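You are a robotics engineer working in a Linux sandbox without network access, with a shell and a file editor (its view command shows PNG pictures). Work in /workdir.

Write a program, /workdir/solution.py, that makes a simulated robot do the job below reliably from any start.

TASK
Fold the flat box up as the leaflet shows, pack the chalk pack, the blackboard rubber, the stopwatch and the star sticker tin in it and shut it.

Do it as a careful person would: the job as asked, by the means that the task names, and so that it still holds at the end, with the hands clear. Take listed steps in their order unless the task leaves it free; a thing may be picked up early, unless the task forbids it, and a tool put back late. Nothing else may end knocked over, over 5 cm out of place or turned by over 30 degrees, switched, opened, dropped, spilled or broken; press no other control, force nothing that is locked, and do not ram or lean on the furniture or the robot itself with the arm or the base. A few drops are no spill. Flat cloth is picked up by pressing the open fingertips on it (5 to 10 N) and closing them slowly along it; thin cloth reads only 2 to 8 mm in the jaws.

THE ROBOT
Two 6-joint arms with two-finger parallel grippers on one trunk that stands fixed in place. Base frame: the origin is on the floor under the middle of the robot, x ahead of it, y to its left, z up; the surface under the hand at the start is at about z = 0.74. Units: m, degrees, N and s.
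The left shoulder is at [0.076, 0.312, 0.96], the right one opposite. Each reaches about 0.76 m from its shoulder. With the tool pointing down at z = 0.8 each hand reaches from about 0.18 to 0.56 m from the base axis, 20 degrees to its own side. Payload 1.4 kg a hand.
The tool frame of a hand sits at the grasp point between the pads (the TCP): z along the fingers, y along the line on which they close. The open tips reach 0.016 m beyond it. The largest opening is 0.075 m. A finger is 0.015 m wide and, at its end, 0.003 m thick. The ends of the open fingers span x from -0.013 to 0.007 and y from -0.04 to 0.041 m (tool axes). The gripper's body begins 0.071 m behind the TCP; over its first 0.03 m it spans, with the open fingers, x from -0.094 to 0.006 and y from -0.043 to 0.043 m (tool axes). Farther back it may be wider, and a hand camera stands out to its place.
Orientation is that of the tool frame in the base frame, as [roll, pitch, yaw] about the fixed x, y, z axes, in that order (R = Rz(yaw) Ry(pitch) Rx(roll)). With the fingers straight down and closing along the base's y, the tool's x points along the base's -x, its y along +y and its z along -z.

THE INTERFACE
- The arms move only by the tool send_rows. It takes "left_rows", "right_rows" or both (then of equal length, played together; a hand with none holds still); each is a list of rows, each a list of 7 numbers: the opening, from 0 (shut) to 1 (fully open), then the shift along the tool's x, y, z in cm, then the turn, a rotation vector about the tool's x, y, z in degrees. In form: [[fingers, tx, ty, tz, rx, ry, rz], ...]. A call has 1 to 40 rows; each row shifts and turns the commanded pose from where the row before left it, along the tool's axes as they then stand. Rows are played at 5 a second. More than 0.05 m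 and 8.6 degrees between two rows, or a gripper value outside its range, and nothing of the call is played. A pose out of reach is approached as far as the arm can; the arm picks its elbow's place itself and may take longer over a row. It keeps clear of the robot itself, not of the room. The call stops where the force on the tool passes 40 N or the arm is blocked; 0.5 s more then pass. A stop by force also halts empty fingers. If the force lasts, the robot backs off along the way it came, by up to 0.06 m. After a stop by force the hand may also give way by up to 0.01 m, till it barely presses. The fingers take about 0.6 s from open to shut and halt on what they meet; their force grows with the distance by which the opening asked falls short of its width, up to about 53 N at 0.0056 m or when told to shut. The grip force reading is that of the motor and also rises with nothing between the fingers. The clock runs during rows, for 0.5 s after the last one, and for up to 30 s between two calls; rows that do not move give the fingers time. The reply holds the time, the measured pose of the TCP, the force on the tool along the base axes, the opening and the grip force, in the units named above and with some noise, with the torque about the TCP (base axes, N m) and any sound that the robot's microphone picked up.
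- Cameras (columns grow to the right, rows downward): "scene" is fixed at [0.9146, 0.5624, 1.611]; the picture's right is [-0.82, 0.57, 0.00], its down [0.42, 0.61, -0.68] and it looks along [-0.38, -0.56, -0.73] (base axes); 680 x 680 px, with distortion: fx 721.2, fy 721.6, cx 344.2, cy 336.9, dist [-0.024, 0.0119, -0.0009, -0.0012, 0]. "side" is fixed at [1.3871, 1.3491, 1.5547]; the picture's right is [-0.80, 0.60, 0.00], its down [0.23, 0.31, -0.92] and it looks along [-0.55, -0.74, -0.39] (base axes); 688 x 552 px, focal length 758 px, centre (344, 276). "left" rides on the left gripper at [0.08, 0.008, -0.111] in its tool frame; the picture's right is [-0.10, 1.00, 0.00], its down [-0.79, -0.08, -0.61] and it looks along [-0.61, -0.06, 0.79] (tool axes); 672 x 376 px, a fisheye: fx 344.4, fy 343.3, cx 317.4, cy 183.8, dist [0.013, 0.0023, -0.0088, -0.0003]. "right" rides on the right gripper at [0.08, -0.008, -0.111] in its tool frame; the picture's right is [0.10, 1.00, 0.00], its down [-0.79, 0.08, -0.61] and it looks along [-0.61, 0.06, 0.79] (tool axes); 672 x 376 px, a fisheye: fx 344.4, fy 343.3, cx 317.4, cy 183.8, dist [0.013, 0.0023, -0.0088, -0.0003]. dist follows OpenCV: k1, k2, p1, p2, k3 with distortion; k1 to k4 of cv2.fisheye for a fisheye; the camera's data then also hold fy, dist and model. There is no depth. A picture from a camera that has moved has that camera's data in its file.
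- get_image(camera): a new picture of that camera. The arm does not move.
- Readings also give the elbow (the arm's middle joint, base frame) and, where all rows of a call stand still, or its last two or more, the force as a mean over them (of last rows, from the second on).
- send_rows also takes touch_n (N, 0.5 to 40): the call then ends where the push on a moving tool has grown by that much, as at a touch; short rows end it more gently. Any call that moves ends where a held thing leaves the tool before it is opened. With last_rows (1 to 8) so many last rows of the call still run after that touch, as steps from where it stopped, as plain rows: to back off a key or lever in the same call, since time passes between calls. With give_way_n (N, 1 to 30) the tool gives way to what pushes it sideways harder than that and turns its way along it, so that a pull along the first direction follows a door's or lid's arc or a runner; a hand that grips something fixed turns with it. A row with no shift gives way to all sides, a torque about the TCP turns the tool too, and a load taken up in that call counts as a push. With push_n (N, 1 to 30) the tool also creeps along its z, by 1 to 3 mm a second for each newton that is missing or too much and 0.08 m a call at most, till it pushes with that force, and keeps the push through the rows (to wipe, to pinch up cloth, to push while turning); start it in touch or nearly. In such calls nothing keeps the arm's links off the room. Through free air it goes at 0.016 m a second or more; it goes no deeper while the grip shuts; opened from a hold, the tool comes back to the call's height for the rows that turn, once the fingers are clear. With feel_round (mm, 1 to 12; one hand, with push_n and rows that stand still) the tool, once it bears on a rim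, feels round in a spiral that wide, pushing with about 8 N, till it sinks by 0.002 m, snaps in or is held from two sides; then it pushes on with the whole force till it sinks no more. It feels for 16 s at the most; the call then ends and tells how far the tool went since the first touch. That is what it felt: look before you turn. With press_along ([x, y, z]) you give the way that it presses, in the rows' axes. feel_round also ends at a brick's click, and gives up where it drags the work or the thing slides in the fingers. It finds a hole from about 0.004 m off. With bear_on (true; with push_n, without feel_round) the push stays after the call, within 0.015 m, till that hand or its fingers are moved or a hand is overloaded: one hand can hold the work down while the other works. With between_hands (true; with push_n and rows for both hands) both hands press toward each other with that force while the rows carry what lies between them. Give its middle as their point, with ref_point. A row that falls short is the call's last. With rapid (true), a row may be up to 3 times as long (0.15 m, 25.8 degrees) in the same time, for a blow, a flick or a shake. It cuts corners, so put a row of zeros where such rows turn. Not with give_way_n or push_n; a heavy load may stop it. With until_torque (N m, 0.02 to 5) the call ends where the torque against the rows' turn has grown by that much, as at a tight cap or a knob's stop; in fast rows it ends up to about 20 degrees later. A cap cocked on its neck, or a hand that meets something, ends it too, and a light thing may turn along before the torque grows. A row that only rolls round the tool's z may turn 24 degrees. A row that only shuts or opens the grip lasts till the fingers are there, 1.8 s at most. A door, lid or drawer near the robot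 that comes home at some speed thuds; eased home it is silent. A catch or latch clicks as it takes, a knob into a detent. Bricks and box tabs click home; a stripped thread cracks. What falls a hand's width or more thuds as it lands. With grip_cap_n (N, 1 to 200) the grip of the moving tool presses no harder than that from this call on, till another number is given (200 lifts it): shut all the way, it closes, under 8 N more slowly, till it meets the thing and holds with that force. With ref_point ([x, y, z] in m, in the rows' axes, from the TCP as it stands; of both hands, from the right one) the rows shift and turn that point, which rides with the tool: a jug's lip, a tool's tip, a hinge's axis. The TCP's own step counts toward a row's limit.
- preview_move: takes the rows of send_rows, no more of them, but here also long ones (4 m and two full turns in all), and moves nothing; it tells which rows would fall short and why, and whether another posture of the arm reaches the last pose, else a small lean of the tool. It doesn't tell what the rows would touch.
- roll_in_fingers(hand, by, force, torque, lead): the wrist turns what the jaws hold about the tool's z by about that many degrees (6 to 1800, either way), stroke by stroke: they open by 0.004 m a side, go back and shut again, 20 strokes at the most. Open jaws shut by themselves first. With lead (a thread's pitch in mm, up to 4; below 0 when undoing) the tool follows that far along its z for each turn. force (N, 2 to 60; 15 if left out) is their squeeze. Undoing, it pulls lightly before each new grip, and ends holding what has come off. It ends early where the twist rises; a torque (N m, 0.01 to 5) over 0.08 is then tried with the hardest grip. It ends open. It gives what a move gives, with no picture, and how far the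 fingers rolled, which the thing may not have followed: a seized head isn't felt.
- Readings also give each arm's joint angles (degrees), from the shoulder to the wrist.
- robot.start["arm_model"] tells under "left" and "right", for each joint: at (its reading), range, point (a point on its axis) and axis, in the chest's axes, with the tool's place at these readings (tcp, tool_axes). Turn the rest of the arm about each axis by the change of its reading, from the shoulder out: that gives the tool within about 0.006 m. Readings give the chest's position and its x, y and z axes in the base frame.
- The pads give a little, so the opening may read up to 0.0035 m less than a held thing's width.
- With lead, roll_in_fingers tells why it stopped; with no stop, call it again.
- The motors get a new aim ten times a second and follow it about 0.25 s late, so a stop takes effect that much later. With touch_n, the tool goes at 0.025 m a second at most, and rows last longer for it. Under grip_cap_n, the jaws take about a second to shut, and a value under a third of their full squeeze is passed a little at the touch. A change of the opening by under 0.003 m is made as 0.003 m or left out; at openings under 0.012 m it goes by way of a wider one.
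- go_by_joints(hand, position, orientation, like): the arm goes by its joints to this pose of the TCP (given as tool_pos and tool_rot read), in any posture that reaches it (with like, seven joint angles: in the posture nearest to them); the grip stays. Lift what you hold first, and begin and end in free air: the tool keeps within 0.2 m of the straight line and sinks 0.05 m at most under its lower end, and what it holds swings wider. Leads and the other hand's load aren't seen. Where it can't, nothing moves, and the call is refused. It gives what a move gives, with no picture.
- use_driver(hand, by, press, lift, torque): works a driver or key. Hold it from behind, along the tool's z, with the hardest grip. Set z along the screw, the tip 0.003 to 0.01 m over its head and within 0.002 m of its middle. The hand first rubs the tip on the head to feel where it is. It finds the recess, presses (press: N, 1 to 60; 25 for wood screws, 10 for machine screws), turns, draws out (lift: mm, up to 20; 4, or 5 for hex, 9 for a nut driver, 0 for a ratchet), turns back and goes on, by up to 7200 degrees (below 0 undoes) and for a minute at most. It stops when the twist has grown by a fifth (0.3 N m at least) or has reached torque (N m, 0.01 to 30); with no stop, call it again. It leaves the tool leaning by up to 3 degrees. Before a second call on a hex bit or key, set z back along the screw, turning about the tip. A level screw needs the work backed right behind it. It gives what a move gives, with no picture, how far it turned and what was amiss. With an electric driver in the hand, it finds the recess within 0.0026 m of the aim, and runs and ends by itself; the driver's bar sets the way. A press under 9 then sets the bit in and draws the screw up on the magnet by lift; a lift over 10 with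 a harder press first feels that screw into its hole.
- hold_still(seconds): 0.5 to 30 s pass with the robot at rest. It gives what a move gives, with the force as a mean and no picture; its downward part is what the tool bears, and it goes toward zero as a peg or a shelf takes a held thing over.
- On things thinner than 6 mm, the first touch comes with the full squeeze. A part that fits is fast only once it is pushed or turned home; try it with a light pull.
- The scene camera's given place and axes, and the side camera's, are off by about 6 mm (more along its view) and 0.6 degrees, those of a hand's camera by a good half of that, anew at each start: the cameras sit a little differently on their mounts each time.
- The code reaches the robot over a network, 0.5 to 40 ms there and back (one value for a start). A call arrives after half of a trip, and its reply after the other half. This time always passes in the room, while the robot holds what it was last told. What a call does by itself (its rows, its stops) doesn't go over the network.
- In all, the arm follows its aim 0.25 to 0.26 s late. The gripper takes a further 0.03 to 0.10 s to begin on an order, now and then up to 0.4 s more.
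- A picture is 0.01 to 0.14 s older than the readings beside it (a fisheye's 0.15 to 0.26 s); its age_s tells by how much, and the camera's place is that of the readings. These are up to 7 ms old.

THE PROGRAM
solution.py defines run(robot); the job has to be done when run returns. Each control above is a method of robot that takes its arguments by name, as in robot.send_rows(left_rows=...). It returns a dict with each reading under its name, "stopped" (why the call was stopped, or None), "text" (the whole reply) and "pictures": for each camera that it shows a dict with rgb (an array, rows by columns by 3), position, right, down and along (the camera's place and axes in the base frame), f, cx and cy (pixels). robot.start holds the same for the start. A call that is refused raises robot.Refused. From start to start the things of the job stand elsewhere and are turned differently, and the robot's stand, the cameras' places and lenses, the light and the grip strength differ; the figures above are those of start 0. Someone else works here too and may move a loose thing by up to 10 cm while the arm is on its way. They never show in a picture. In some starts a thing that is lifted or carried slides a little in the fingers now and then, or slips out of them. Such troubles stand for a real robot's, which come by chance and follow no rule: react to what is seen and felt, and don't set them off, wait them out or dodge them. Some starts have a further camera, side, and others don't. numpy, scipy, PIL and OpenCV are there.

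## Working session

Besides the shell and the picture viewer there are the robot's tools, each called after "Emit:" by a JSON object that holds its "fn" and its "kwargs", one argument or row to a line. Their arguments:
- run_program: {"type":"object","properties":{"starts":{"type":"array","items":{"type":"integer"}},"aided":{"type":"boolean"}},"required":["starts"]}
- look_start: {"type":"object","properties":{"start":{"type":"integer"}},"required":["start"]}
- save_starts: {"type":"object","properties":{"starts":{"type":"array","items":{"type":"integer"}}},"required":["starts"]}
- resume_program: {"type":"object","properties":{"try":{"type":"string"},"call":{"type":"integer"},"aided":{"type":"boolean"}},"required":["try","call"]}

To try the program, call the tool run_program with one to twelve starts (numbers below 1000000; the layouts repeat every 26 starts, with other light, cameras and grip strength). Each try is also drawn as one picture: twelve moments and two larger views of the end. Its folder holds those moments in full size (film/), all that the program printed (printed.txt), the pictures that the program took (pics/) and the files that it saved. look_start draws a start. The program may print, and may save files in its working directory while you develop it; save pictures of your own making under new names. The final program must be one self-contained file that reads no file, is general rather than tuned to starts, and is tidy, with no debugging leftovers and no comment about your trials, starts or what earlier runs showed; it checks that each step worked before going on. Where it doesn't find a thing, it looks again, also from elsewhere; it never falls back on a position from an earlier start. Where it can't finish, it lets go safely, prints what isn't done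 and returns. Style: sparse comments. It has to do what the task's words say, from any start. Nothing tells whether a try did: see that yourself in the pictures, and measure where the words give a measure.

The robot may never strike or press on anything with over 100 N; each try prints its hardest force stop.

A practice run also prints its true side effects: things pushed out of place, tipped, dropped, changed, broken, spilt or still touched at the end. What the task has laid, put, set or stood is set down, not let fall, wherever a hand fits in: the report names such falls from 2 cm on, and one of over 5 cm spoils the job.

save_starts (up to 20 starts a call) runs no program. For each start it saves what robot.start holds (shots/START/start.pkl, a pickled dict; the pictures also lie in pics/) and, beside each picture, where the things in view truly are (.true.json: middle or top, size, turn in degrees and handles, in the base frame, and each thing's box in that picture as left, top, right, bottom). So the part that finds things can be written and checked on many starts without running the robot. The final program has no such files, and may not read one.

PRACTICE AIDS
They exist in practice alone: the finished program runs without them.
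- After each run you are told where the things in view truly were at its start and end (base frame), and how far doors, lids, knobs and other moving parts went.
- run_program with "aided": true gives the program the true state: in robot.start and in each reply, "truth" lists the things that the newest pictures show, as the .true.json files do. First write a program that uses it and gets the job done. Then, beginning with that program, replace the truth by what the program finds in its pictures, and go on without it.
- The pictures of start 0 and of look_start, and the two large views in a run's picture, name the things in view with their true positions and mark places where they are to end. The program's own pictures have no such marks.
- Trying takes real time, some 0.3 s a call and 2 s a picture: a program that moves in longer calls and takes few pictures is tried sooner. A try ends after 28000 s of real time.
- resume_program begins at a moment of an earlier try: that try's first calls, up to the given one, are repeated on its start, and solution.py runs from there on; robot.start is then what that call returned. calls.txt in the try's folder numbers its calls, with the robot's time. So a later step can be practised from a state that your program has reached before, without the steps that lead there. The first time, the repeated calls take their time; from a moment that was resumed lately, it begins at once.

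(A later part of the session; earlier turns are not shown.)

```bash
cd /workdir && cat fold.py
```

```text
# ---------------------------------------------------------------- handling the box

FRONT = ('front', 'top', 'inner', 'left front ear', 'right front ear')
FOLDING_PLACE = (0.383, -0.155, -132)
SET = 0.59  # share of its sharpest fold that a crease keeps after half a minute


def hand_of(name):
    return -1 if 'left' in name else 1


def rising(degrees, out=X):
    """The way along a flap that has risen so far, and the normal of its inner face."""
    c, s = heading(degrees)[:2]
    return out * c + Z * s, Z * c - out * s


def bear(arm, spot):
    """Touch lightly first, so that the force acts from where the fingertip really is."""
    light = slack(spot).but(force=-5 * Z)
    arm.move(slack(spot).but(0.012 * Z), slack(spot), light, step=0.012)
    here = arm.tip(spot.at)
    arm.move(light.but(p=here), spot.but(p=here))
    arm.busy = True


def lift_off(arm, height=0.07):
    aim, arm.busy = slack(arm.aim), False
    return [aim, aim.but(0.012 * Z), aim.but(height * Z)]


def take(arm, grip, press=0):
    arm.move(grip, step=0.012)
    arm.move(*widths(grip, *np.linspace(0.7 * grip.width / MM, 0, 4), 0), grip.but(width=0, force=-press * Z))
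    arm.busy = True
    if arm.width < 0.0012:
        raise Again('the fingers are empty')


def let_go(arm, width=30, distance=0.055):
    aim, arm.busy = slack(arm.aim), False
    return [aim, *widths(aim, 0.4 * width, 0.8 * width, width, width), backed(aim, distance, width=width * MM)]


class Handler(Station):
    def holder(self, arm, worker, spots, boxes, force):
        """The best way for a shut hand to press one of the spots while the other arm is at work, and its room."""
        leans = [(0, 0), *product((15, 30, 42), range(0, 360, 45))]
        turns = np.array([attitude(camera, *lean) for camera in range(0, 360, 30) for lean in leans])
        aims = [Aim(p, R, 0, -force * Z) for p in self.box.point([(*spot, 3) for spot in spots])
                for R in turns[inverse(arm.side, p - turns @ TIP, turns)[1] > 0] if self.table.support(p) > 0.008]
        if not aims:
            return None, -1
        room = margins(arm, [[aim] for aim in aims], self.around, worker)
        order = np.argsort([0.0003 * lean_of(aim) for aim in aims] - np.minimum(room, 0.025))[:400]
        aims = [aims[i] for i in order]
        room = margins(arm, [[aim, slack(aim).but(HOVER)] for aim in aims], boxes + self.around, worker)
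        best = np.argmax(np.minimum(room, 0.025) - [0.0003 * lean_of(aim) for aim in aims])
        return aims[best], room[best]

    def teamwork(self, options, find_holder, most=3):
        """From options (arm, path, cost, details), the one that leaves most room with a holding hand beside it."""
        room = np.zeros(len(options))
        for arm in self.arms:
            own = [i for i, option in enumerate(options) if option[0] is arm]
            if own:
                room[own] = np.minimum(margins(arm, [options[i][1] for i in own], self.around), 0.02)
        best = -np.inf, None
        for i in np.argsort([option[2] for option in options] - room)[:most]:
            arm, path, cost, details = options[i]
            if room[i] - cost > best[0]:
                hold, hold_room = find_holder(self.other(arm), Sweep(arm, path), path[-1].p)
                self.note(arm.name, room[i], hold_room, cost)
                best = max(best, (min(room[i], hold_room) - cost, (arm, details, hold, min(room[i], hold_room))), key=lambda b: b[0])
        if best[1][3] < -0.008:
            raise Again('no room for both hands')
        return best[1][:3]

    def front_grips(self):
        return [self.box.aim((x, -83, 24), attitude(camera, lean, 0), 36)
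                for x, camera, lean in product(range(-75, 76, 25), (0, 180), (-35, -20, 0, 20, 35))]

    def front_holder(self, arm, worker, boxes=()):
        grips = self.front_grips()
        room = margins(arm, [[grip, backed(grip, 0.05)] for grip in grips], self.around, worker)
        sweep = Sweep(arm, grips)
        own = np.min([sweep.gap_from(box, skip=FRONT) for box in [self.box, *boxes]], 0)
        room = np.minimum(room, np.where(own < 0.006, own - 0.02, own + 0.01))
        return grips[room.argmax()], room.max()

    def clearance(self, box, origins):
        """Room for the box at each origin: off the tray and the leaflet, clear of the robot, and on the table."""
        R, t = panel_frames(box)
        rim = (np.einsum('nij,nj->ni', R[OWNER], SPOTS * MM) + t[OWNER])[::3] - box.origin + origins[:, None]
        feet = box.point([(x, y, 0) for x in (-90, 110) for y in (-95, 80)]) - box.origin + origins[:, None]
        return np.min([self.tray.distance(rim).min(1) - 0.012 - 0.02 * (self.tray.distance(rim * [1, 1, 0] + TABLE * Z).min(1) == 0),
                       self.table.distance(rim).min(1) - 0.015, rim[..., 0].min(1) - 0.165,
                       self.table.support(feet).min(1)], 0)

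    def place_near(self, x, y, yaw):
        shifts = np.c_[np.mgrid[-0.1:0.11:0.01, -0.16:0.11:0.01].reshape(2, -1).T, np.zeros(21 * 27)]
        origins, best = shifts + [x, y, TABLE], (np.inf, None)
        for change in range(-24, 25, 3):
            lack = np.maximum(0.008 - self.clearance(Box(origins[0], yaw + change, self.box.angles), origins), 0)
            cost = ((shifts / 0.03) ** 2).sum(1) + (change / 9) ** 2 + (lack / 0.003) ** 2
            best = min(best, (cost.min(), Box(origins[cost.argmin()], yaw + change, self.box.angles)), key=lambda b: b[0])
        return best[1]

    def drag(self, goal):
        """Slide the flat blank a stretch toward the goal under both hands' fingertips."""
        box = self.box
        share = min(1, 0.1 / np.linalg.norm(goal.origin - box.origin), 15 / max(abs(wrap(goal.yaw - box.yaw)), 1))
        stages = [between(box, goal, share * t / 0.8) for t in np.linspace(0, 1, 9)]
        options = {}
        for arm, rows in ((self.left, (-160, -110, -50, 10)), (self.right, (50, 110, 170, 230))):
            paths = []
            for x, y, lean, twist in product((-70, 0, 70), rows, (0, 15, 30, 42), (-60, 0, 60)):
                points = [stage.point((x, y, 3)) for stage in stages]
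                R = natural(arm, points[4], lean, twist)
                pull = 3.5 * unit(points[-1] - points[0]) - 10 * Z
                if self.table.support(np.array(points)).min() > 0.015:
                    paths.append([Aim(p, R, 0, pull) for p in points])
            room = margins(arm, [path[::4] + [slack(path[0]).but(HOVER)] for path in paths], self.around)
            score = np.minimum(room, 0.02) - [0.0003 * lean_of(path[0]) for path in paths]
            options[arm] = [(score[i], paths[i]) for i in np.argsort(-score)[:25]]

        def merit(pair):
            (ours, left), (theirs, right) = pair
            gap = Sweep(self.left, left[::8]).gap_to(Sweep(self.right, right[::8])).min() - 0.01
            return min(ours, theirs, gap) + 0.03 * np.linalg.norm(left[0].p - right[0].p)

        paths = {arm: path for arm, (_, path) in zip(self.arms, max(product(*options.values()), key=merit))}
        self.approach({arm: slack(path[0]).but(HOVER) for arm, path in paths.items()})
        for arm, path in paths.items():
            bear(arm, path[0].but(force=-10 * Z))
        self.box = between(box, goal, share)
        self.bot.move({arm: [aim.but(arm.aim.p - path[0].p) for aim in path] for arm, path in paths.items()}, step=0.008)
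        self.bot.move({arm: lift_off(arm) for arm in self.arms})

    def wall_grips(self):
        if self.box.angles['inner'] > 80:
            return self.front_grips()
        grips = []
        for name in ('left side', 'right side'):
            s = hand_of(name)
            for y, flip, lean in product((-25, 0, 25), (-1, 1), (-30, -15, 0, 15, 30)):
                R = turn(Z, lean) @ np.column_stack([s * flip * Y, -flip * Z, -s * X])
                if self.box.angles[name] > 25:
                    grips.append(self.box.aim((s * 128, y, MID), R, 40, name=name))
        return grips

    def haul(self, arm, goal):
        """Take the box, held by a wall, as far toward the goal as the arm has room."""
        grip = slack(arm.aim)
        stages = [between(self.box, goal, t) for t in np.linspace(0, 1, 9)]
        path = [carried(grip, self.box, stage).but(0.004 * Z) for stage in stages]
        room = margins(arm, [[aim] for aim in path], self.around, Sweep(self.other(arm), [self.other(arm).aim]))
        end = max(np.cumprod(room > min(room[0], 0.003) - 0.003).sum() - 1, 0)
        self.box = stages[end]
        arm.move(*path[:end + 1], path[end].but(-0.004 * Z), path[end].but(-0.004 * Z, force=-6 * Z))

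    def carry(self, goal):
        stages = [between(self.box, goal, t) for t in np.linspace(0, 1, 5)]
        grips, best = self.wall_grips(), (-np.inf, None, None)
        skip = FRONT if self.box.angles['inner'] > 80 else family('left side') + family('right side')
        for arm in self.arms:
            room = margins(arm, [[aim] for grip in grips for aim in [backed(grip, 0.05)] + [carried(grip, self.box, stage) for stage in stages]],
                           self.around).reshape(len(grips), -1)
            room[:, 0] = np.minimum(room[:, 0], Sweep(arm, grips).gap_from(self.box, skip=skip) - 0.004)
            score = np.clip(np.minimum.accumulate(room, 1), -0.005, 0.012).sum(1) - [2e-4 * lean_of(grip) for grip in grips]
            best = max(best, (score.max(), arm, grips[score.argmax()]), key=lambda b: b[0])
        _, arm, grip = best
        self.approach({arm: backed(grip, 0.05), self.other(arm): parking(self.other(arm))[0]})
        take(arm, grip)
        self.haul(arm, goal)
        arm.move(*let_go(arm))

    def free_hands(self):
        """Let go of whatever the hands hold or press, and draw them back."""
        for arm in self.arms:
            arm.relax()
            if arm.aim.p[2] < 0.9 or arm.busy:
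                arm.aim = arm.aim.but(p=arm.tip(arm.aim.at))
                with suppress(Again):
                    arm.move(*let_go(arm, max(arm.width / MM + 12, arm.aim.width / MM), 0.045))

    def achieve(self, what, step, done, place=None, tries=4):
        """Repeat a step, with the box near the place that suits it, till the pictures show it done."""
        moves = 0
        while not done(self.box.angles):
            goal = place and self.place_near(*place)
            astray = goal and (np.linalg.norm(goal.origin - self.box.origin) > 0.022 or abs(wrap(goal.yaw - self.box.yaw)) > 7)
            if tries == 0:
                raise GiveUp(what)
            try:
                if astray and moves < 7:
                    moves += 1
                    (self.carry if self.wall_grips() else self.drag)(goal)
                else:
                    tries -= 1
                    step()
            except Again as reason:
                self.note(reason)
                self.free_hands()
            self.look()


# ---------------------------------------------------------------- sides, ears and front wall


class Folder(Handler):
    def lift_blank(self):
        """Pin the left side, get the blank up by its right edge, and so start both side creases."""
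        box = self.box

        def plan(camera, y):
            def outer(p, lean, force=(0, 0, 0), width=75):
                R = turn(Y, lean) @ attitude(camera)
                return box.aim(p, R, width, force, at=TIP + np.sign(R[0, 1]) * Y * width / 2 * MM)

            def rim(angle, radius=252.3, over=0):
                return np.array([-101.5, y, MID]) + np.array([radius, over]) @ rising(angle)

            def hooked(angle, width=75):
                lean, depth = np.interp(angle, [6, 58], [25, 32]), np.interp(angle, [6, 58], [24, 32])
                return outer(rim(angle, over=-1.5) - depth * rising(90 - lean)[0], lean, width=width)

            butt = [outer((159, y, z), 3.5) for z in (60, 12, 4, 0)]
            butt += [outer((x, y, 0), 3.5, (-push, 0, -4)) for x, push in ((158, 0), (156, 2), (154, 4), (152, 7), (151, 9))]
            flick = [outer(rim(a, over=-1.5), 3.5 - min(0.7 * a, 23), np.array([-9, 1.5]) @ rising(a))
                     for a in (2, 6, 12, 19, 26, 33, 38)]
            flick += [outer(rim(38, 268), -17), outer(rim(27, 274), 0)]
            hook = [outer(p, 25) for p in ((175, y, 50), (170, y, 7), (140, y, 5))] + [hooked(a) for a in range(6, 59, 4)]
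            hook += [hooked(58, width) for width in (65, 52, 39, 26, 13, 0, 0)]
            lower = []
            for tilt in np.linspace(58, 0, 13):
                flap = 58 + (58 - tilt) * 0.45
                p = rim(tilt, 203) + 17 * rising(flap)[0]
                lower.append(box.aim(p, turn(Y, 90 - flap) @ attitude(camera)))
            return butt, flick, hook, lower

        options = []
        for camera, y in product((90, -90), (0, 30, 55)):
            parts = plan(camera, y)
            path = [parts[0][0], parts[0][-1], parts[1][3], parts[1][6], *parts[2][1:16:4], parts[3][0], parts[3][-1]]
            options.append((self.right, path, 1e-4 * abs(y - 30), parts))
        tilted = [box.folded({'left side': a}).resting_on('left side') for a in (30, 60)]
        spots = [(-124, y) for y in (-45, 0, 45)]
        _, (butt, flick, hook, lower), pin = self.teamwork(options, lambda arm, worker, _: self.holder(arm, worker, spots, tilted, 22))
        started = box.angles['left side'] > 9
        self.approach({self.left: slack(pin).but(HOVER), self.right: hook[0] if started else butt[0]})
        bear(self.left, pin)
        self.expect({'left side': (27, 16), 'right side': (42, 22)})
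        if not started:
            self.right.move(*butt, step=0.012)
            self.right.move(*flick, step=0.045, degrees=8)
        self.right.move(*hook)
        self.right.busy = True
        off = lift_off(self.left)
        self.left.move(*off[:2], off[1].but(box.R @ [-0.05, 0, 0.08]))
        self.right.move(*lower, lower[-1].but(force=-8 * Z))
        self.bot.wait(3)
        self.right.move(*let_go(self.right, 36))

    def fold_side(self, name, press):
        """Push a side over almost flat and hold it there, so that it springs back to upright."""
        box, s, start = self.box, hand_of(name), self.box.angles[name]

        def plan(camera, y, tilt):
            def at(angle, force=0):
                lean = np.interp(angle, [30, 75, 110], [35, 10, 0])
                along, inward = rising(angle, s * X)
                finger = rising(max(angle, 90 - lean), s * X)
                depth, off = np.interp(angle, [90, 130], [13, 9]), np.interp(angle, [90, 120, 150], [5, 3.5, 2.5])
                p = np.array([s * 101.5, y, MID]) + 49.3 * along - np.array([depth, off]) @ finger
                return box.aim(p, turn(Y, s * lean) @ attitude(camera, tilt, -90), 0, force * inward)
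            return at

        options = []
        for arm, camera, y, tilt in product(self.arms, (90, -90), (-45, 0, 45), (0, 12, 24)):
            at = plan(camera, y, tilt)
            path = [at(start).but(box.R @ X * s * 0.015 + 0.05 * Z), at(start), at(75, 3), at(110, 6), at(150, press)]
            options.append((arm, path, 1e-4 * abs(y) + 4e-4 * tilt, at))
        boxes = [box.folded({name: a}) for a in (start, 80, 120, 150)]

        def in_line(arm, worker, push):
            spots = [(-s * x, box.local(push)[1] + y) for x, y in product((25, 50, 75), (-25, 0, 25))]
            return self.holder(arm, worker, spots, boxes, 22)

        arm, at, hold = self.teamwork(options, in_line, 5)
        beside = at(start).but(box.R @ X * s * 0.015)
        self.approach({arm: beside.but(0.05 * Z), self.other(arm): slack(hold).but(HOVER)})
        bear(self.other(arm), hold)
        self.expect({name: (start, 35)})
        arm.move(beside, *[at(a, np.interp(a, [start, 135], [0, 7])) for a in np.linspace(start, 135, 12)])
        self.expect({name: (90, 20), **{ear: (-25, 20) for ear in family(name)[1:]}})
        for force in np.linspace(10, press, 4):
            arm.move(at(150, force))
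            self.bot.wait(1)
        self.bot.wait(30)
        beside = at(90).but(box.R @ X * s * 0.012)
        arm.move(*[at(a) for a in np.linspace(150, 90, 7)], beside, beside.but(0.05 * Z))
        self.other(arm).move(*lift_off(self.other(arm)))

    def fold_ear(self, name, top):
        """Take an ear by its faces from above and roll the wrist."""
        s, way, now = hand_of(name), 1 if 'back' in name else -1, self.box.angles[name]
        box = self.box.folded({PANELS[name][0]: 92})

        def plan(flip):
            R = np.column_stack([flip * way * Y, np.cross(-s * X, flip * way * Y), -s * X])
            p = (s * 133, way * (127 if flip > 0 else 113), MID)
            return lambda angle, width=0: box.folded({name: angle}).aim(p, R, width, name=name)

        options = []
        for arm, flip, ahead, end in product(self.arms, (1, -1), (0, 15, 30), (top, 110)):
            at, start = plan(flip), now + ahead
            if start < end - 30 and (end == top or now < 45):
                path = [at(start, 68).but(0.04 * Z)] + [at(a) for a in np.linspace(start, end, 5)]
                options.append((arm, path, 2e-4 * ahead + 4e-4 * (top - end), (at, start, end)))
        spots = list(product((-65, 0, 65), (-165, -115, -45, 45, 112, 170, 240)))
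        boxes = [box.folded({name: a}) for a in (0, 45, 90, 135)]
        arm, (at, start, end), hold = self.teamwork(options, lambda arm, worker, _: self.holder(arm, worker, spots, boxes, 11))
        self.approach({arm: at(start, 68).but(0.04 * Z), self.other(arm): slack(hold).but(HOVER)})
        bear(self.other(arm), hold)
        self.expect({name: (now, 30)})
        take(arm, at(start, 68))
        self.expect({name: (SET * end, 60)})
        arm.move(*[at(a) for a in np.linspace(start, end, 15)])
        self.bot.wait(25 * (end == top))
        arm.move(*[at(a) for a in np.linspace(end, SET * end, 9)], *let_go(arm))
        self.other(arm).move(*lift_off(self.other(arm)))

    def start_front(self, tilt=52):
        """Pin the front wall and tip the box toward it by its right side, so that a finger gets under the wall later."""
        box, options = self.box, []
        for camera, lean, y in product((-90, 90), (0, 15, 25), (0, 20)):
            grip = box.aim((101.5, y, 26), attitude(camera, lean, 90), 40)
            path = [about(grip.but(width=0), box.point((0, -86.5, MID)), box.R @ X, a) for a in np.linspace(0, tilt, 11)]
            options.append((self.right, [grip.but(HOVER)] + path[::2], 2e-4 * (25 - lean), (grip, path)))
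        spots = [(x, -116) for x in (-50, -20, 10)]
        boxes = [box.folded({'front': a}).resting_on('front') for a in (0, tilt)]
        _, (grip, path), pin = self.teamwork(options, lambda arm, worker, _: self.holder(arm, worker, spots, boxes, 20))
        self.approach({self.right: grip.but(HOVER), self.left: slack(pin).but(HOVER)})
        bear(self.left, pin)
        take(self.right, grip)
        self.expect({'front': (22, 12)})
        self.right.move(*path)
        self.bot.wait(3)
        self.right.move(*path[:3:-1])
        off = lift_off(self.left, 0.02)
        self.left.move(*off, off[-1].but(box.R @ [0, -0.04, 0.05]))
        self.right.move(*path[3::-1], *let_go(self.right))

    def fold_front(self):
        """Raise the front wall, roll it over the ears between the open fingers, and pinch its tabs into their slots."""
        box, start = self.box, self.box.angles['front']

        def plan(camera, first_x, first_tilt):
            def finger(which, y, z, lean, width, force=(0, 0), x=-30, tilt=0):
                R = turn(X, lean) @ attitude(camera, tilt, 180)
                return box.aim((x, y, z), R, width, (0, *force), at=TIP + which * np.sign(R[1, 1]) * Y * width / 2 * MM)

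            def raising(angle):
                lean = np.interp(angle, [50, 90], [28, 20])
                along, inward = rising(angle, -Y)
                p = [0, -86.5, MID] + 104 * along - np.array([16, 4]) @ rising(max(angle, 90 - lean), -Y)
                x, tilt = np.interp(angle, [45, 90], [first_x, -30]), np.interp(angle, [45, 90], [first_tilt, 0])
                return finger(1, *p[1:], lean, np.interp(angle, [30, 70], [0, 62]), 3 * inward[1:], x, tilt)

            def rolling(angle):
                (c, s), (half_c, half_s) = heading(angle)[:2], heading(angle / 2)[:2]
                y, z = -86.5 + 6.8 * half_s + 36 * s - 4 * c, 50.6 + 6.8 * half_c + 36 * c + 2 * s
                lean, force = np.interp(angle, [90, 140, 180], [20, 6, 0]), np.interp(angle, [0, 30, 100, 180], [4, 7, 7, 0])
                width = (y + 89) / heading(lean)[0] + np.interp(angle, [60, 100], [25, 0]) if angle > 60 else 62
                return finger(1, y, z, lean, min(width, 62), (force * max(c, 0), -force * s))

            up = [raising(a) for a in range(15, 91, 5) if a > min(start, 80) - 5]
            down = [slack(up[0]).but(box.R @ [0, -0.025, z]) for z in (0.05, 0)]
            low = [finger(1, -62, 20, 0, 30)] + [finger(1, -60, z, 0, 32) for z in (12, 6, 6)]
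            return down, up, [rolling(a) for a in range(10, 171, 10)], low, [finger(-1, -89, 6, 0, w) for w in (24, 18, 12, 0)]

        options = []
        for camera, x, tilt in product((0, 180), (-30, -60), (0, 15)):
            down, up, over, low, pinch = parts = plan(camera, x, tilt)
            options.append((self.left, down + [up[0], up[len(up) // 2], up[-1]] + over[::4] + low[-1:], 3e-4 * tilt, parts))
        spots = list(product((-30, 0, 30, 65), (0, 25, 50)))
        arm, (down, up, over, low, pinch), hold = self.teamwork(options, lambda arm, worker, _: self.holder(arm, worker, spots, [box], 20))
        self.approach({arm: down[0], self.right: slack(hold).but(HOVER)})
        bear(self.right, hold)
        arm.move(*down)
        self.expect({'front': (50, 25), 'inner': (35, 20)})
        arm.follow(*up, stride=3, degrees=8)
        arm.follow(*over, degrees=8)
        arm.relax()
        arm.move(low[0])
        arm.follow(*low[1:], stride=1)
        for aim in pinch:
            with suppress(Again):  # the wall leaves the fingers as its tabs snap in
                arm.move(aim, aim, aim)
        self.bot.wait(0.5)
        if 0.006 < arm.width < 0.0125:
            self.expect({'front': (90, 25), **dict.fromkeys(FRONT[1:] + ('left side', 'right side'), (90, 0))})
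        arm.relax()
        arm.aim = Aim(arm.tip(), arm.aim.R)
        arm.move(*let_go(arm, 30, 0.08))
        self.right.move(*lift_off(self.right))

    def walls(self):
        self.achieve('lifting the blank', self.lift_blank, lambda now: now['left side'] > 18 and now['right side'] > 25,
                     FOLDING_PLACE, 6)
        for name in ('right side', 'left side'):
            presses = iter((19, 21, 23, 25))
            self.achieve(f'folding up the {name}', lambda: self.fold_side(name, next(presses)), lambda now: now[name] > 86.5,
                         FOLDING_PLACE)
        for end, top, enough in (('front', 140, 74), ('back', 153, 85)):
            for name in (f'right {end} ear', f'left {end} ear'):
                self.achieve(f'folding in the {name}', lambda: self.fold_ear(name, top), lambda now: now[name] > enough,
                             FOLDING_PLACE, 6)
        self.achieve('starting the front wall', self.start_front, lambda now: now['front'] > 15, FOLDING_PLACE)
        self.achieve('locking the front wall', self.fold_front, lambda now: now['front'] > 82 and now['inner'] > 75,
                     FOLDING_PLACE, 1)
```

```bash
cd /workdir && cat sight.py
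```

```text
# ---------------------------------------------------------------- seeing the box

HALF_OUTLINES = {
    'side': [(150.8, -83), (150.8, 83)],
    'front ear': [(149.5, -84), (149, -125), (139, -142), (104.5, -142), (104.5, -86)],
    'back ear': [(104.5, 86), (104.5, 138.5), (140, 138.5), (149, 122), (149.5, 84)],
    'wing': [(99, 142), (117.5, 154), (137.8, 186), (137.8, 274), (99, 289)],
    'front': [(102, -88), (102, -135)],
    'inner': [(98.5, -143), (96.5, -190.5), (75, -190.5), (39, -193), (0, -190.5)],
    'back': [(102, 88), (102, 135)],
    'tuck': [(92, 300), (82, 338.5), (0, 338.5)],
}
NAMES = list(PANELS)
EXTENTS = np.array([PANELS[name][3] for name in NAMES], float)


def _edges():
    """Short pieces of the blank's cut edges and creases: panel, the panel hinged there, middle, way along, way out."""
    lines = [('base', 'base', (s * 41, -79.5), (s * 72, -79.5)) for s in (-1, 1)]
    for name, (parent, out, distance, (x0, x1, y0, y1)) in PANELS.items():
        if parent:
            ends = [(out[0] * distance, y) for y in (y0, y1)] if out[0] else [(x, out[1] * distance) for x in (x0, x1)]
            lines.append((parent, name, *ends))
    for part, half in HALF_OUTLINES.items():
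        for s, side in ((-1, 'left'), (1, 'right')):
            name = part if part in PANELS else f'{side} {part}'
            lines += [(name, None, (s * a[0], a[1]), (s * b[0], b[1])) for a, b in zip(half, half[1:])]
    pieces = []
    for name, hinged, a, b in lines:
        a, b = np.array([*a, MID]), np.array([*b, MID])
        n = max(1, round(np.linalg.norm(b - a) / 14))
        out = np.cross(unit(b - a), Z)
        out *= np.sign(out[:2] @ (a[:2] - EXTENTS[NAMES.index(name)].reshape(2, 2).mean(1))) * (hinged is None)
        pieces += [(NAMES.index(name), NAMES.index(hinged or name), a + (b - a) * (i + 0.5) / n, unit(b - a), out)
                   for i in range(n)]
    beside_slots = [piece[2][1] == -86.5 and 32 < abs(piece[2][0]) < 80 for piece in pieces]
    return (np.array(column)[~np.array(beside_slots)] for column in zip(*pieces))


OWNER, HINGED, SPOTS, TANGENTS, OUTWARD = _edges()
IS_CUT = OUTWARD.any(1)
PITCH = 0.5  # mm between the samples of a profile across an edge


def panel_frames(box):
    return tuple(np.array(part) for part in zip(*(box.frame(name) for name in NAMES)))


def family(name):
    return [name] + [kin for child in NAMES if PANELS[child][0] == name for kin in family(child)]


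def belongs(names):
    return np.isin(OWNER, [NAMES.index(name) for name in names])


def sample(image, uv):
    flat = np.clip(uv, -9, 9999).reshape(-1, uv.shape[-2], 2).astype(np.float32)
    values = cv2.remap(image, flat, None, cv2.INTER_LINEAR, borderValue=(np.nan,) * 3)
    return values.reshape(uv.shape[:-1] + image.shape[2:])


def credit(strength):
    """How much an edge response of about 1 or more speaks for an edge there; nothing where the view is blocked."""
    return np.nan_to_num(strength / (1 + np.abs(strength)) - 0.4)


class View:
    def __init__(self, picture):
        self.lens = picture
        self.pose = camera_pose(picture)
        self.rgb = picture['rgb'].astype(np.float32)
        self.soft = cv2.GaussianBlur(self.rgb, (0, 0), 1.5)
        self.warm = self.soft[..., 0] > 1.15 * self.soft[..., 2] + 5
        size, self.play = (11, 0.5) if picture.get('model') == 'fisheye' else (5, 0.06)
        foreign = cv2.morphologyEx((~self.warm).astype(np.uint8), cv2.MORPH_OPEN, np.ones((size, size)))
        self.tone = np.log(self.rgb + 10)
        self.tone[cv2.dilate(foreign, np.ones((5, 5))) > 0] = np.nan

    def turned(self, w):
        view = copy.copy(self)
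        view.pose = self.pose[0], spin(w) @ self.pose[1]
        return view

    def project(self, points, pose=None):
        position, axes = pose or self.pose
        x, y, z = np.moveaxis((points - position) @ axes, -1, 0)
        k = [*self.lens.get('dist', ()), 0, 0, 0, 0, 0]
        if self.lens.get('model') == 'fisheye':
            r = np.hypot(x, y) + 1e-12
            a = np.minimum(np.arctan2(r, z), 1.5)
            gain = a * np.polyval([k[3], k[2], k[1], k[0], 1], a * a) / r
            u, v = x * gain, y * gain
        else:
            x, y = np.clip(np.array([x, y]) / np.maximum(z, 1e-3), -1.2, 1.2)
            r = x * x + y * y
            gain = np.polyval([k[4], k[1], k[0], 1], r)
            u = x * gain + 2 * k[2] * x * y + k[3] * (r + 2 * x * x)
            v = y * gain + k[2] * (r + 2 * y * y) + 2 * k[3] * x * y
        return np.stack([self.lens['cx'] + self.lens['f'] * u, self.lens['cy'] + self.lens.get('fy', self.lens['f']) * v], -1)

    def shows(self, points):
        uv = self.project(points)
        return ((uv > 4) & (uv < np.array(self.rgb.shape[1::-1]) - 5)).all(-1)


class Edges:
    """The pieces of edge that a view should show of a box, with what the picture holds across each of them."""

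    def __init__(self, view, box, chosen=True, in_picture=True):
        self.view = view
        R, t = panel_frames(box)
        eye = np.einsum('nij,ni->nj', R, view.pose[0] - t) / MM
        sight = unit(eye[OWNER] - SPOTS)
        spots = SPOTS + Z * (MID * np.sign(sight[:, 2]) * ((sight * OUTWARD).sum(1) < 0.15))[:, None]
        points = np.einsum('nij,nj->ni', R[OWNER], spots * MM) + t[OWNER]
        near = np.einsum('kij,nki->nkj', R, points[:, None] - t) / MM
        share = (MID - near[..., 2]) / (eye[:, 2] - near[..., 2] + 1e-9)
        hit = (near + share[..., None] * (eye - near))[..., :2]
        hidden = ((hit > EXTENTS[:, ::2] + 1) & (hit < EXTENTS[:, 1::2] - 1)).all(-1) & (share > 0.008)
        slant = np.linalg.norm(np.cross(sight, TANGENTS), axis=1)
        self.index = np.flatnonzero(chosen & ~hidden.any(1) & (slant > 0.35) & (view.shows(points) | (not in_picture)))
        self.spots, self.points, self.owner = spots[self.index], points[self.index], OWNER[self.index]
        self.tangents = np.einsum('nij,nj->ni', R[self.owner], TANGENTS[self.index])
        bend = np.einsum('ni,ni->n', R[OWNER, :, 2], R[HINGED, :, 2])
        self.is_line = (~IS_CUT & (bend > 0.85))[self.index]
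        self.is_face = ((sight * OUTWARD).sum(1) > 0.35)[self.index]
        self.uv = view.project(self.points)
        self.along = view.project(self.points + self.tangents * MM) - self.uv
        self.normal = unit(self.along[:, ::-1] * [1, -1])
        across = unit(np.cross(self.tangents, self.points - view.pose[0]))
        self.scale = np.abs(((view.project(self.points + across * MM) - self.uv) * self.normal).sum(1))

    def strength(self, reach):
        """Edge response up to `reach` mm to either side: a dark band for an open crease, else flutes or a change of colour."""
        n = round(reach / PITCH)
        if not len(self.index):
            return np.zeros((0, 2 * n + 1))
        across = np.arange(-n - 18, n + 19)[:, None, None] * PITCH * (self.normal * self.scale[:, None])[:, None, None]
        uv = self.uv[:, None, None] + across + np.linspace(-6, 6, 7)[:, None] * self.along[:, None, None]
        strips = sample(self.view.tone, np.swapaxes(uv, 1, 2))
        profile, ripple = strips.mean(1), strips.mean(3).std(1)

        def blur(values, mm, order=0):
            return ndimage.gaussian_filter1d(values, mm / PITCH, 1, order, truncate=2.3)

        band = (blur(profile, 4) - blur(profile, 2)).mean(2) / 0.008
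        change = blur(np.sqrt((blur(profile, 1.1, 1) ** 2).mean(2)), 1.2) / 0.007
        flutes = np.maximum(blur(ripple, 1.3) - blur(ripple, 4), 0) / 0.006
        change = np.where(self.is_face[:, None], 0.8 * blur(change, 1) + flutes, change)
        return np.where(self.is_line[:, None], band, change)[:, 18:-18]

    def shares(self):
        """Pieces that fall on one another in the picture share what it shows there."""
        apart = self.uv[:, None] - self.uv
        across = np.abs((apart * self.normal).sum(-1)) < 3 * self.scale
        along = np.abs((apart * self.along).sum(-1)) < 7 * (self.along ** 2).sum(1)
        return 1 / (across & along & (np.abs(self.normal @ self.normal.T) > 0.95)).sum(0).clip(1)

    def match(self, reach):
        strength = self.strength(reach)
        self.seen = np.isfinite(strength).mean(1) > 0.6
        strength = np.nan_to_num(strength)
        rows, n = np.arange(len(strength)), strength.shape[1] // 2
        best = (strength * (1 - 0.4 * np.linspace(-1, 1, 2 * n + 1) ** 2))[:, 1:-1].argmax(1) + 1
        a, b, c = (strength[rows, best + i] for i in (-1, 0, 1))
        self.offset = (best - n + np.clip(0.5 * (a - c) / np.minimum(a - 2 * b + c, -1e-6), -2, 2)) * PITCH
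        self.found = self.seen & (b > 0.7) & (np.abs(self.offset) < reach - PITCH)
        self.weight = self.found * self.shares() * np.minimum(b / 2, 1) / np.hypot(0.8, 0.4 / self.scale)
        return self

    def shifts(self, points=None, pose=None):
        uv = self.view.project(self.points if points is None else points, pose)
        return ((uv - self.uv) * self.normal).sum(1) / self.scale

    def misses(self, points=None, pose=None):
        return (self.shifts(points, pose) - self.offset) * self.weight

    def carried(self, frames):
        R, t = frames
        return np.einsum('nij,nj->ni', R[self.owner], self.spots * MM) + t[self.owner]


def table_grid(corner, shape, cell, height=TABLE):
    i, j = np.mgrid[:shape[0], :shape[1]]
    return np.stack([corner[0] + i * cell, corner[1] + j * cell, np.full(shape, height)], -1)


def search(view, box, radius, yaws, cell=0.002):
    """Slide and turn the box's low edges over the picture as it lies on the table; gives the best place."""
    n, border = round(radius / cell), round(0.42 / cell)
    corner = box.origin[:2] - (n + border) * cell
    image = sample(view.tone, view.project(table_grid(corner, (2 * (n + border) + 1,) * 2, cell, TABLE + 0.003)))
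    blocked = cv2.dilate(np.isnan(image[..., 0]).astype(np.uint8), np.ones((7, 7))) > 0
    image = np.nan_to_num(image)
    i, j = np.mgrid[-6:7, -6:7] * cell / MM
    maps = {}
    for k in range(18):
        c, s = heading(10 * k)[:2]
        across, window = j * c - i * s, np.exp(-0.5 * ((i * c + j * s) / 5) ** 2)
        narrow, wide, fine = (w / w.sum() for w in (window * np.exp(-0.5 * (across / mm) ** 2) for mm in (2.3, 4.6, 1.6)))
        band = cv2.filter2D(image.mean(2), -1, wide - narrow) / 0.008
        change = np.sqrt((cv2.filter2D(image, -1, fine * across / 1.6 ** 2) ** 2).mean(2)) / 0.012
        for is_line, strength in ((True, band), (False, change)):
            maps[k, is_line] = cv2.blur(np.where(blocked, 0, credit(strength) + 0.2 * is_line), (2, 2)).astype(np.float32)
    best = -np.inf, box
    eye = view.pose[0]
    for yaw in yaws:
        turned = Box(box.origin, box.yaw + yaw, box.angles)
        edges = Edges(view, turned, in_picture=False)
        ends = np.array([edges.points, edges.points + edges.tangents * MM])
        ends = eye + (ends - eye) * ((eye[2] - TABLE - 0.003) / (eye[2] - ends[..., 2:]))
        bins = np.rint(np.degrees(np.arctan2(*(ends[1] - ends[0]).T[1::-1])) / 10).astype(int) % 18
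        cells = np.rint((ends[0, :, :2] - box.origin[:2]) / cell).astype(int)
        low = (edges.points[:, 2] < TABLE + 0.06) & (np.abs(cells) < border).all(1)
        total = np.zeros((2 * n + 1,) * 2, np.float32)
        for (a, b), k, is_line in zip(cells[low] + border, bins[low], edges.is_line[low]):
            total += maps[k, is_line][a:a + 2 * n + 1, b:b + 2 * n + 1]
        if total.max() > best[0]:
            shift = (np.array(np.unravel_index(total.argmax(), total.shape)) - n) * cell
            best = total.max(), Box(box.origin + [*shift, 0], turned.yaw, box.angles)
    return best


def soften(misses, scale):
    return np.sign(misses) * scale * np.sqrt(np.log1p((misses / scale) ** 2))


def shifted(box, d):
    """The box moved by mm along the table and turned by degrees."""
    return Box(box.origin + [d[0] * MM, d[1] * MM, 0], box.yaw + d[2], box.angles)


def best_shift(views, box, chosen, reach=60):
    grid = np.mgrid[-30:31:2, -30:31:2, -9:9.1:1].reshape(3, -1).T
    total = -((grid / [12, 12, 4]) ** 2).sum(1)
    for view in views:
        edges = Edges(view, box, chosen)
        credits = ndimage.maximum_filter1d(credit(edges.strength(reach)), 3, 1)
        credits[:, [0, -1]] = 0
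        slopes = np.array([edges.shifts(edges.carried(panel_frames(shifted(box, d)))) for d in np.eye(3)])
        for row, slope in zip(credits, slopes.T):
            total += row.take(np.rint((grid @ slope + reach) / PITCH).astype(int), mode='clip')
    return shifted(box, grid[total.argmax()])


def best_angle(views, box, name, doubt, chosen):
    """The fold's likeliest angle, and by how much rival angles leave it in doubt."""
    def score(angle):
        edges = [Edges(view, box.folded({name: angle}), chosen) for view in views]
        credits = sum(credit(e.strength(1)).max(1, initial=-1) @ e.shares() for e in edges)
        return credits - 0.4 * ((angle - box.angles[name]) / doubt) ** 2

    angles = box.angles[name] + np.arange(-2 * doubt, 2 * doubt + 1, 1.5 if name in ('back', 'lid') else 2.5)
    angles = angles[(angles > (-65 if 'ear' in name else -6)) & (angles < (100 if name == 'inner' else 125))]
    scores = np.array([score(angle) for angle in angles])
    best = angles[scores.argmax()]
    return box.folded({name: best}), np.sqrt(np.average((angles - best) ** 2, weights=np.exp(1.5 * (scores - scores.max()))))


def refine(views, box, doubts, chosen):
    """Fit the box's place and folds to the nearest edges, with a little play in each camera's aim."""
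    prior = np.r_[20, 20, 6, list(doubts.values()), np.repeat([view.play for view in views], 3)]
    first = 3 + len(doubts)

    def model(d):
        return shifted(box, d).folded({name: box.angles[name] + change for name, change in zip(doubts, d[3:])})

    def aimed(d):
        return [view.turned(np.radians(w)) for view, w in zip(views, d[first:].reshape(-1, 3))]

    def misses(d):
        frames = panel_frames(model(d))
        return np.concatenate([soften(e.misses(e.carried(frames), view.pose), reach / 3) / 2
                               for e, view in zip(edges, aimed(d))] + [d / prior])

    d = np.zeros(len(prior))
    for reach in (7, 4, 3):
        edges = [Edges(view, model(d), chosen).match(reach) for view in aimed(d)]
        fit = least_squares(misses, d, xtol=1e-3, ftol=1e-3, max_nfev=8)
        d = fit.x
    spread = np.sqrt(np.diag(np.linalg.inv(fit.jac.T @ fit.jac)))
    share = sum(e.found.sum() for e in edges) / (20 + sum(e.seen.sum() for e in edges))
    return aimed(d), model(d), share, {'place': spread[:2].max(), **dict(zip(doubts, spread[3:]))}


def track(views, box, doubts):
    """Fit the box to the views; `doubts` has the degrees by which folds may be off.

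    Gives the box, the share of its edges that were found, and how far off each fold may still be.
    """
    def settled(names):
        return ~belongs([kin for name in names for kin in family(name)])

    unsure, rivals = [name for name in NAMES if name in doubts], {}
    box = best_shift(views, box, settled(unsure))
    aimed, box = refine(views, box, {}, settled(unsure))[:2]
    for i, name in enumerate(unsure):
        box, rivals[name] = best_angle(aimed, box, name, doubts[name], settled(unsure[i + 1:]))
    _, box, share, spread = refine(views, box, {name: doubts.get(name, 2) for name in NAMES if box.angles[name] and name != 'top'}, True)
    return box, share, {**spread, **{name: max(spread.get(name, 0), rivals[name]) for name in unsure}}


# ---------------------------------------------------------------- calibration

SCENE_DOUBT = np.array([0.008] * 3 + [0.011] * 3)
HAND_DOUBT = np.array([0.015] * 3 + [0.07] * 3)
ARM_DOUBT = np.array([0.03] * 6 + [0.004] * 3 + [0.006] * 3 + [1e-4, 0.001, 0.002, 0.01, 0.03, 0.01])
FINGERTIPS = np.array([[7, -38.5, 11.5], [7, 38.5, 11.5]]) * MM


def resect(view, box, doubt, reaches):
    """Move the camera till the flat blank's edges fit; gives the number found and the pose's covariance."""
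    position, axes = view.pose
    d = np.zeros(6)

    def pose(d):
        return position + d[:3], spin(d[3:]) @ axes

    for reach in reaches:
        edges = Edges(view, box).match(reach)
        fit = least_squares(lambda d: np.r_[soften(edges.misses(pose=pose(d)), reach / 3) / 2, d / doubt], d,
                            x_scale=0.01, max_nfev=12)
        d = fit.x
        view.pose = pose(d)
    return edges, np.linalg.inv(fit.jac.T @ fit.jac)


class Fix:
    """Where a picture puts its camera relative to the flat blank."""

    def __init__(self, view, box):
        self.view, self.given = view, view.pose
        box = search(view, box, 0.05, np.arange(-9, 10, 1.5))[1]
        edges, covariance = resect(view, box, HAND_DOUBT, (12, 9, 6, 4, 3))
        self.good = edges.found.sum() > max(30, 0.5 * edges.seen.sum())
        self.position, self.axes = box.R.T @ (view.pose[0] - box.origin), box.R.T @ view.pose[1]
        self.covariance = covariance

    def errors(self, box, pose, doubt):
        turned = unspin(pose[1] @ (box.R @ self.axes).T)
        root = np.linalg.cholesky(self.covariance + np.diag(doubt ** 2))
        return np.linalg.solve(root, np.r_[pose[0] - box.origin - box.R @ self.position, turned])


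def find_fingertips(views, guesses):
    """The open fingers stay put in a hand camera's pictures while the bright table changes behind them."""
    image = cv2.GaussianBlur(np.percentile([view.rgb[..., 0] for view in views], 70, 0), (0, 0), 0.7)
    found = []
    for corner in guesses.astype(int) - [30, 32]:
        patch = cv2.resize(image[corner[1]:corner[1] + 70, corner[0]:corner[0] + 60], None, fx=4, fy=4)
        labels = ndimage.label(patch < (np.median(patch[:32]) + np.percentile(patch[-40:], 10)) / 2)[0]
        rows, columns = np.nonzero(labels == np.bincount(labels[-4:].ravel(), minlength=2)[1:].argmax() + 1)
        if not len(rows) or rows.min() < 32:
            return None
        found.append(corner + [columns[rows < rows.min() + 8].mean() / 4 - 0.375, rows.min() / 4 - 0.5])
    return np.array(found)


def calibrate(box, scene, fixes):
    """Find the arms' errors and the blank's true place together; `fixes` has each arm's joint angles and fix per picture."""
    tips = {}
    for arm, own in fixes.items():
        views = [fix.view for _, fix in own]
        tips[arm] = find_fingertips(views, views[0].project(FINGERTIPS, arm.mounted(np.zeros(18))))

    def misses(x):
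        place = shifted(box, x[:3])
        out = [scene.errors(place, scene.given, SCENE_DOUBT)]
        for (arm, own), errors in zip(fixes.items(), x[3:].reshape(2, 18) * ARM_DOUBT):
            poses = zip(*arm.camera(np.array([q for q, _ in own]), errors))
            out += [soften(fix.errors(place, pose, np.array([0.001] * 3 + [0.004] * 3)), 2)
                    for (_, fix), pose in zip(own, poses) if fix.good]
            if tips[arm] is not None:
                out.append(soften((own[0][1].view.project(FINGERTIPS, arm.mounted(errors)) - tips[arm]).ravel() / 0.7, 3))
        return np.concatenate(out + [x[3:]])

    fit = least_squares(misses, np.zeros(39), ftol=1e-4, max_nfev=40)
    for arm, errors in zip(fixes, fit.x[3:].reshape(2, 18) * ARM_DOUBT):
        arm.errors = errors
    return shifted(box, fit.x[:3])


# ---------------------------------------------------------------- the table and what stands on it


def is_blue(rgb):
    return (rgb[..., 2] > 1.45 * rgb[..., 0]) & (rgb[..., 2] > rgb[..., 1]) & (rgb[..., 2] > 35)


class Table:
    """The top as the pictures show it. What lies beyond its far part, the leaflet above all, counts as tall."""

    CELL, CORNER = 0.005, np.array([0, -0.9])

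    def __init__(self, views, box, tray):
        grid = table_grid(self.CORNER, (220, 360), self.CELL)
        votes = np.zeros(grid.shape[:2])
        for view in views:
            red = view.soft[..., 0]
            wood = red > 1.35 * view.soft[..., 2]
            top = wood & (red > 0.62 * np.percentile(red * wood, 90)) | is_blue(view.soft)
            vote = (2.0 * top - (~top & (view.soft.max(2) > 90))).astype(np.float32)
            votes += np.nan_to_num(sample(vote, view.project(grid))) * (unit(view.pose[0] - grid)[..., 2] > 0.4)
        blank = (np.abs(box.local(grid)[..., :2] - [0, 73]) < [160, 275]).all(-1)
        labels = ndimage.label(ndimage.binary_opening((votes > 0) | blank | (tray.distance(grid) < 0.015), iterations=3))[0]
        top = ndimage.binary_fill_holes(labels == np.bincount(labels.ravel(), minlength=2)[1:].argmax() + 1)
        bare = ndimage.binary_opening(top & ~blank, iterations=2) | (np.linalg.norm(grid - box.origin, axis=-1) < 0.08)
        hull = cv2.convexHull(np.argwhere(bare)[:, ::-1].astype(np.int32))
        hull = cv2.fillConvexPoly(np.zeros(top.shape, np.uint8), hull, 1)
        self.inset = (ndimage.distance_transform_edt(hull) - ndimage.distance_transform_edt(1 - hull)) * self.CELL
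        far = (np.hypot(grid[..., 0], grid[..., 1]) > 0.62) & (grid[..., 0] > 0.4)
        self.clearance = ndimage.distance_transform_edt(top | ~far) * self.CELL

    def _read(self, chart, points):
        cells = (points[..., :2] - self.CORNER).reshape(-1, 2).T / self.CELL
        return ndimage.map_coordinates(chart, cells, order=1, mode='nearest').reshape(points.shape[:-1])

    def support(self, points):
        return self._read(self.inset, points)

    def distance(self, points):
        clearance = self._read(self.clearance, points)
        return clearance + 0.25 * (points[..., 2] - TABLE) * np.minimum(clearance / 0.02, 1)


class Thing:
    """An upright block or disc, known by its colour. `foot` is the middle of its underside."""

    def __init__(self, size, colour, foot=(0.4, 0, TABLE), yaw=0, is_round=False):
        self.size, self.colour, self.is_round = np.array(size, float), colour, is_round
        self.foot, self.yaw = np.array(foot, float), yaw

    def at(self, foot, yaw):
        return Thing(self.size, self.colour, foot, yaw, self.is_round)

    def point(self, p):
        return self.foot + np.asarray(p, float) @ turn(Z, self.yaw).T * MM

    def outline(self):
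        ring = [heading(a)[:2] for a in range(0, 360, 15)] if self.is_round else list(product((-1, 1), (-1, 1)))
        return self.point([(*(self.size[:2] / 2 * corner), z) for corner in ring for z in (0, self.size[2])])

    def distance(self, points):
        p = np.abs((points - self.foot) @ turn(Z, self.yaw) / MM - Z * self.size[2] / 2)
        if self.is_round:
            p = np.stack([np.hypot(p[..., 0], p[..., 1]), 0 * p[..., 0], p[..., 2]], -1)
        return np.linalg.norm(np.maximum(p - self.size / 2, 0), axis=-1) * MM

    def fitted(self, views, radius, yaws, cell):
        """Where its silhouette best covers its colour, and how well: up to 1, for each view that shows it whole."""
        n, half = round(radius / cell), round((np.hypot(*self.size[:2]) / 2 + 40) * MM / cell)
        height = self.foot[2] + self.size[2] * MM
        grid = table_grid(self.foot[:2] - (n + half) * cell, (2 * (n + half) + 1,) * 2, cell, height)
        charts = [np.nan_to_num(sample(self.colour(view).astype(np.float32), view.project(grid))) for view in views]
        best = -np.inf, self
        for yaw in yaws:
            points, total = self.at(self.foot, self.yaw + yaw).outline(), 0
            for view, chart in zip(views, charts):
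                eye = view.pose[0]
                shadow = eye + (points - eye) * ((eye[2] - height) / (eye[2] - points[:, 2:]))
                hull = cv2.convexHull(np.rint(16 * ((shadow - self.foot)[:, 1::-1] / cell + half)).astype(np.int32))
                shape = cv2.fillConvexPoly(np.zeros((2 * half + 1,) * 2, np.float32), hull, 1, shift=4)
                rim = shape - cv2.GaussianBlur(shape, (0, 0), 0.008 / cell)
                total = total + cv2.matchTemplate(chart, rim / np.abs(rim).sum(), cv2.TM_CCORR)
            if total.max() > best[0]:
                shift = (np.array(np.unravel_index(total.argmax(), total.shape)) - n) * cell
                best = total.max(), self.at(self.foot + [*shift, 0], self.yaw + yaw)
        return best

    def found(self, views, radius):
        """The thing at its place within `radius` of here, and how sure that is."""
        thing = self.fitted(views, radius, range(0, 1 if self.is_round else 180, 5), 0.004)[1]
        score, thing = thing.fitted(views, 0.012, [0] if self.is_round else np.arange(-4, 4.1, 1), 0.001)
        return thing, score


TRAY = Thing((240, 210, 12), lambda view: 1.0 * is_blue(view.soft) - view.warm)
```

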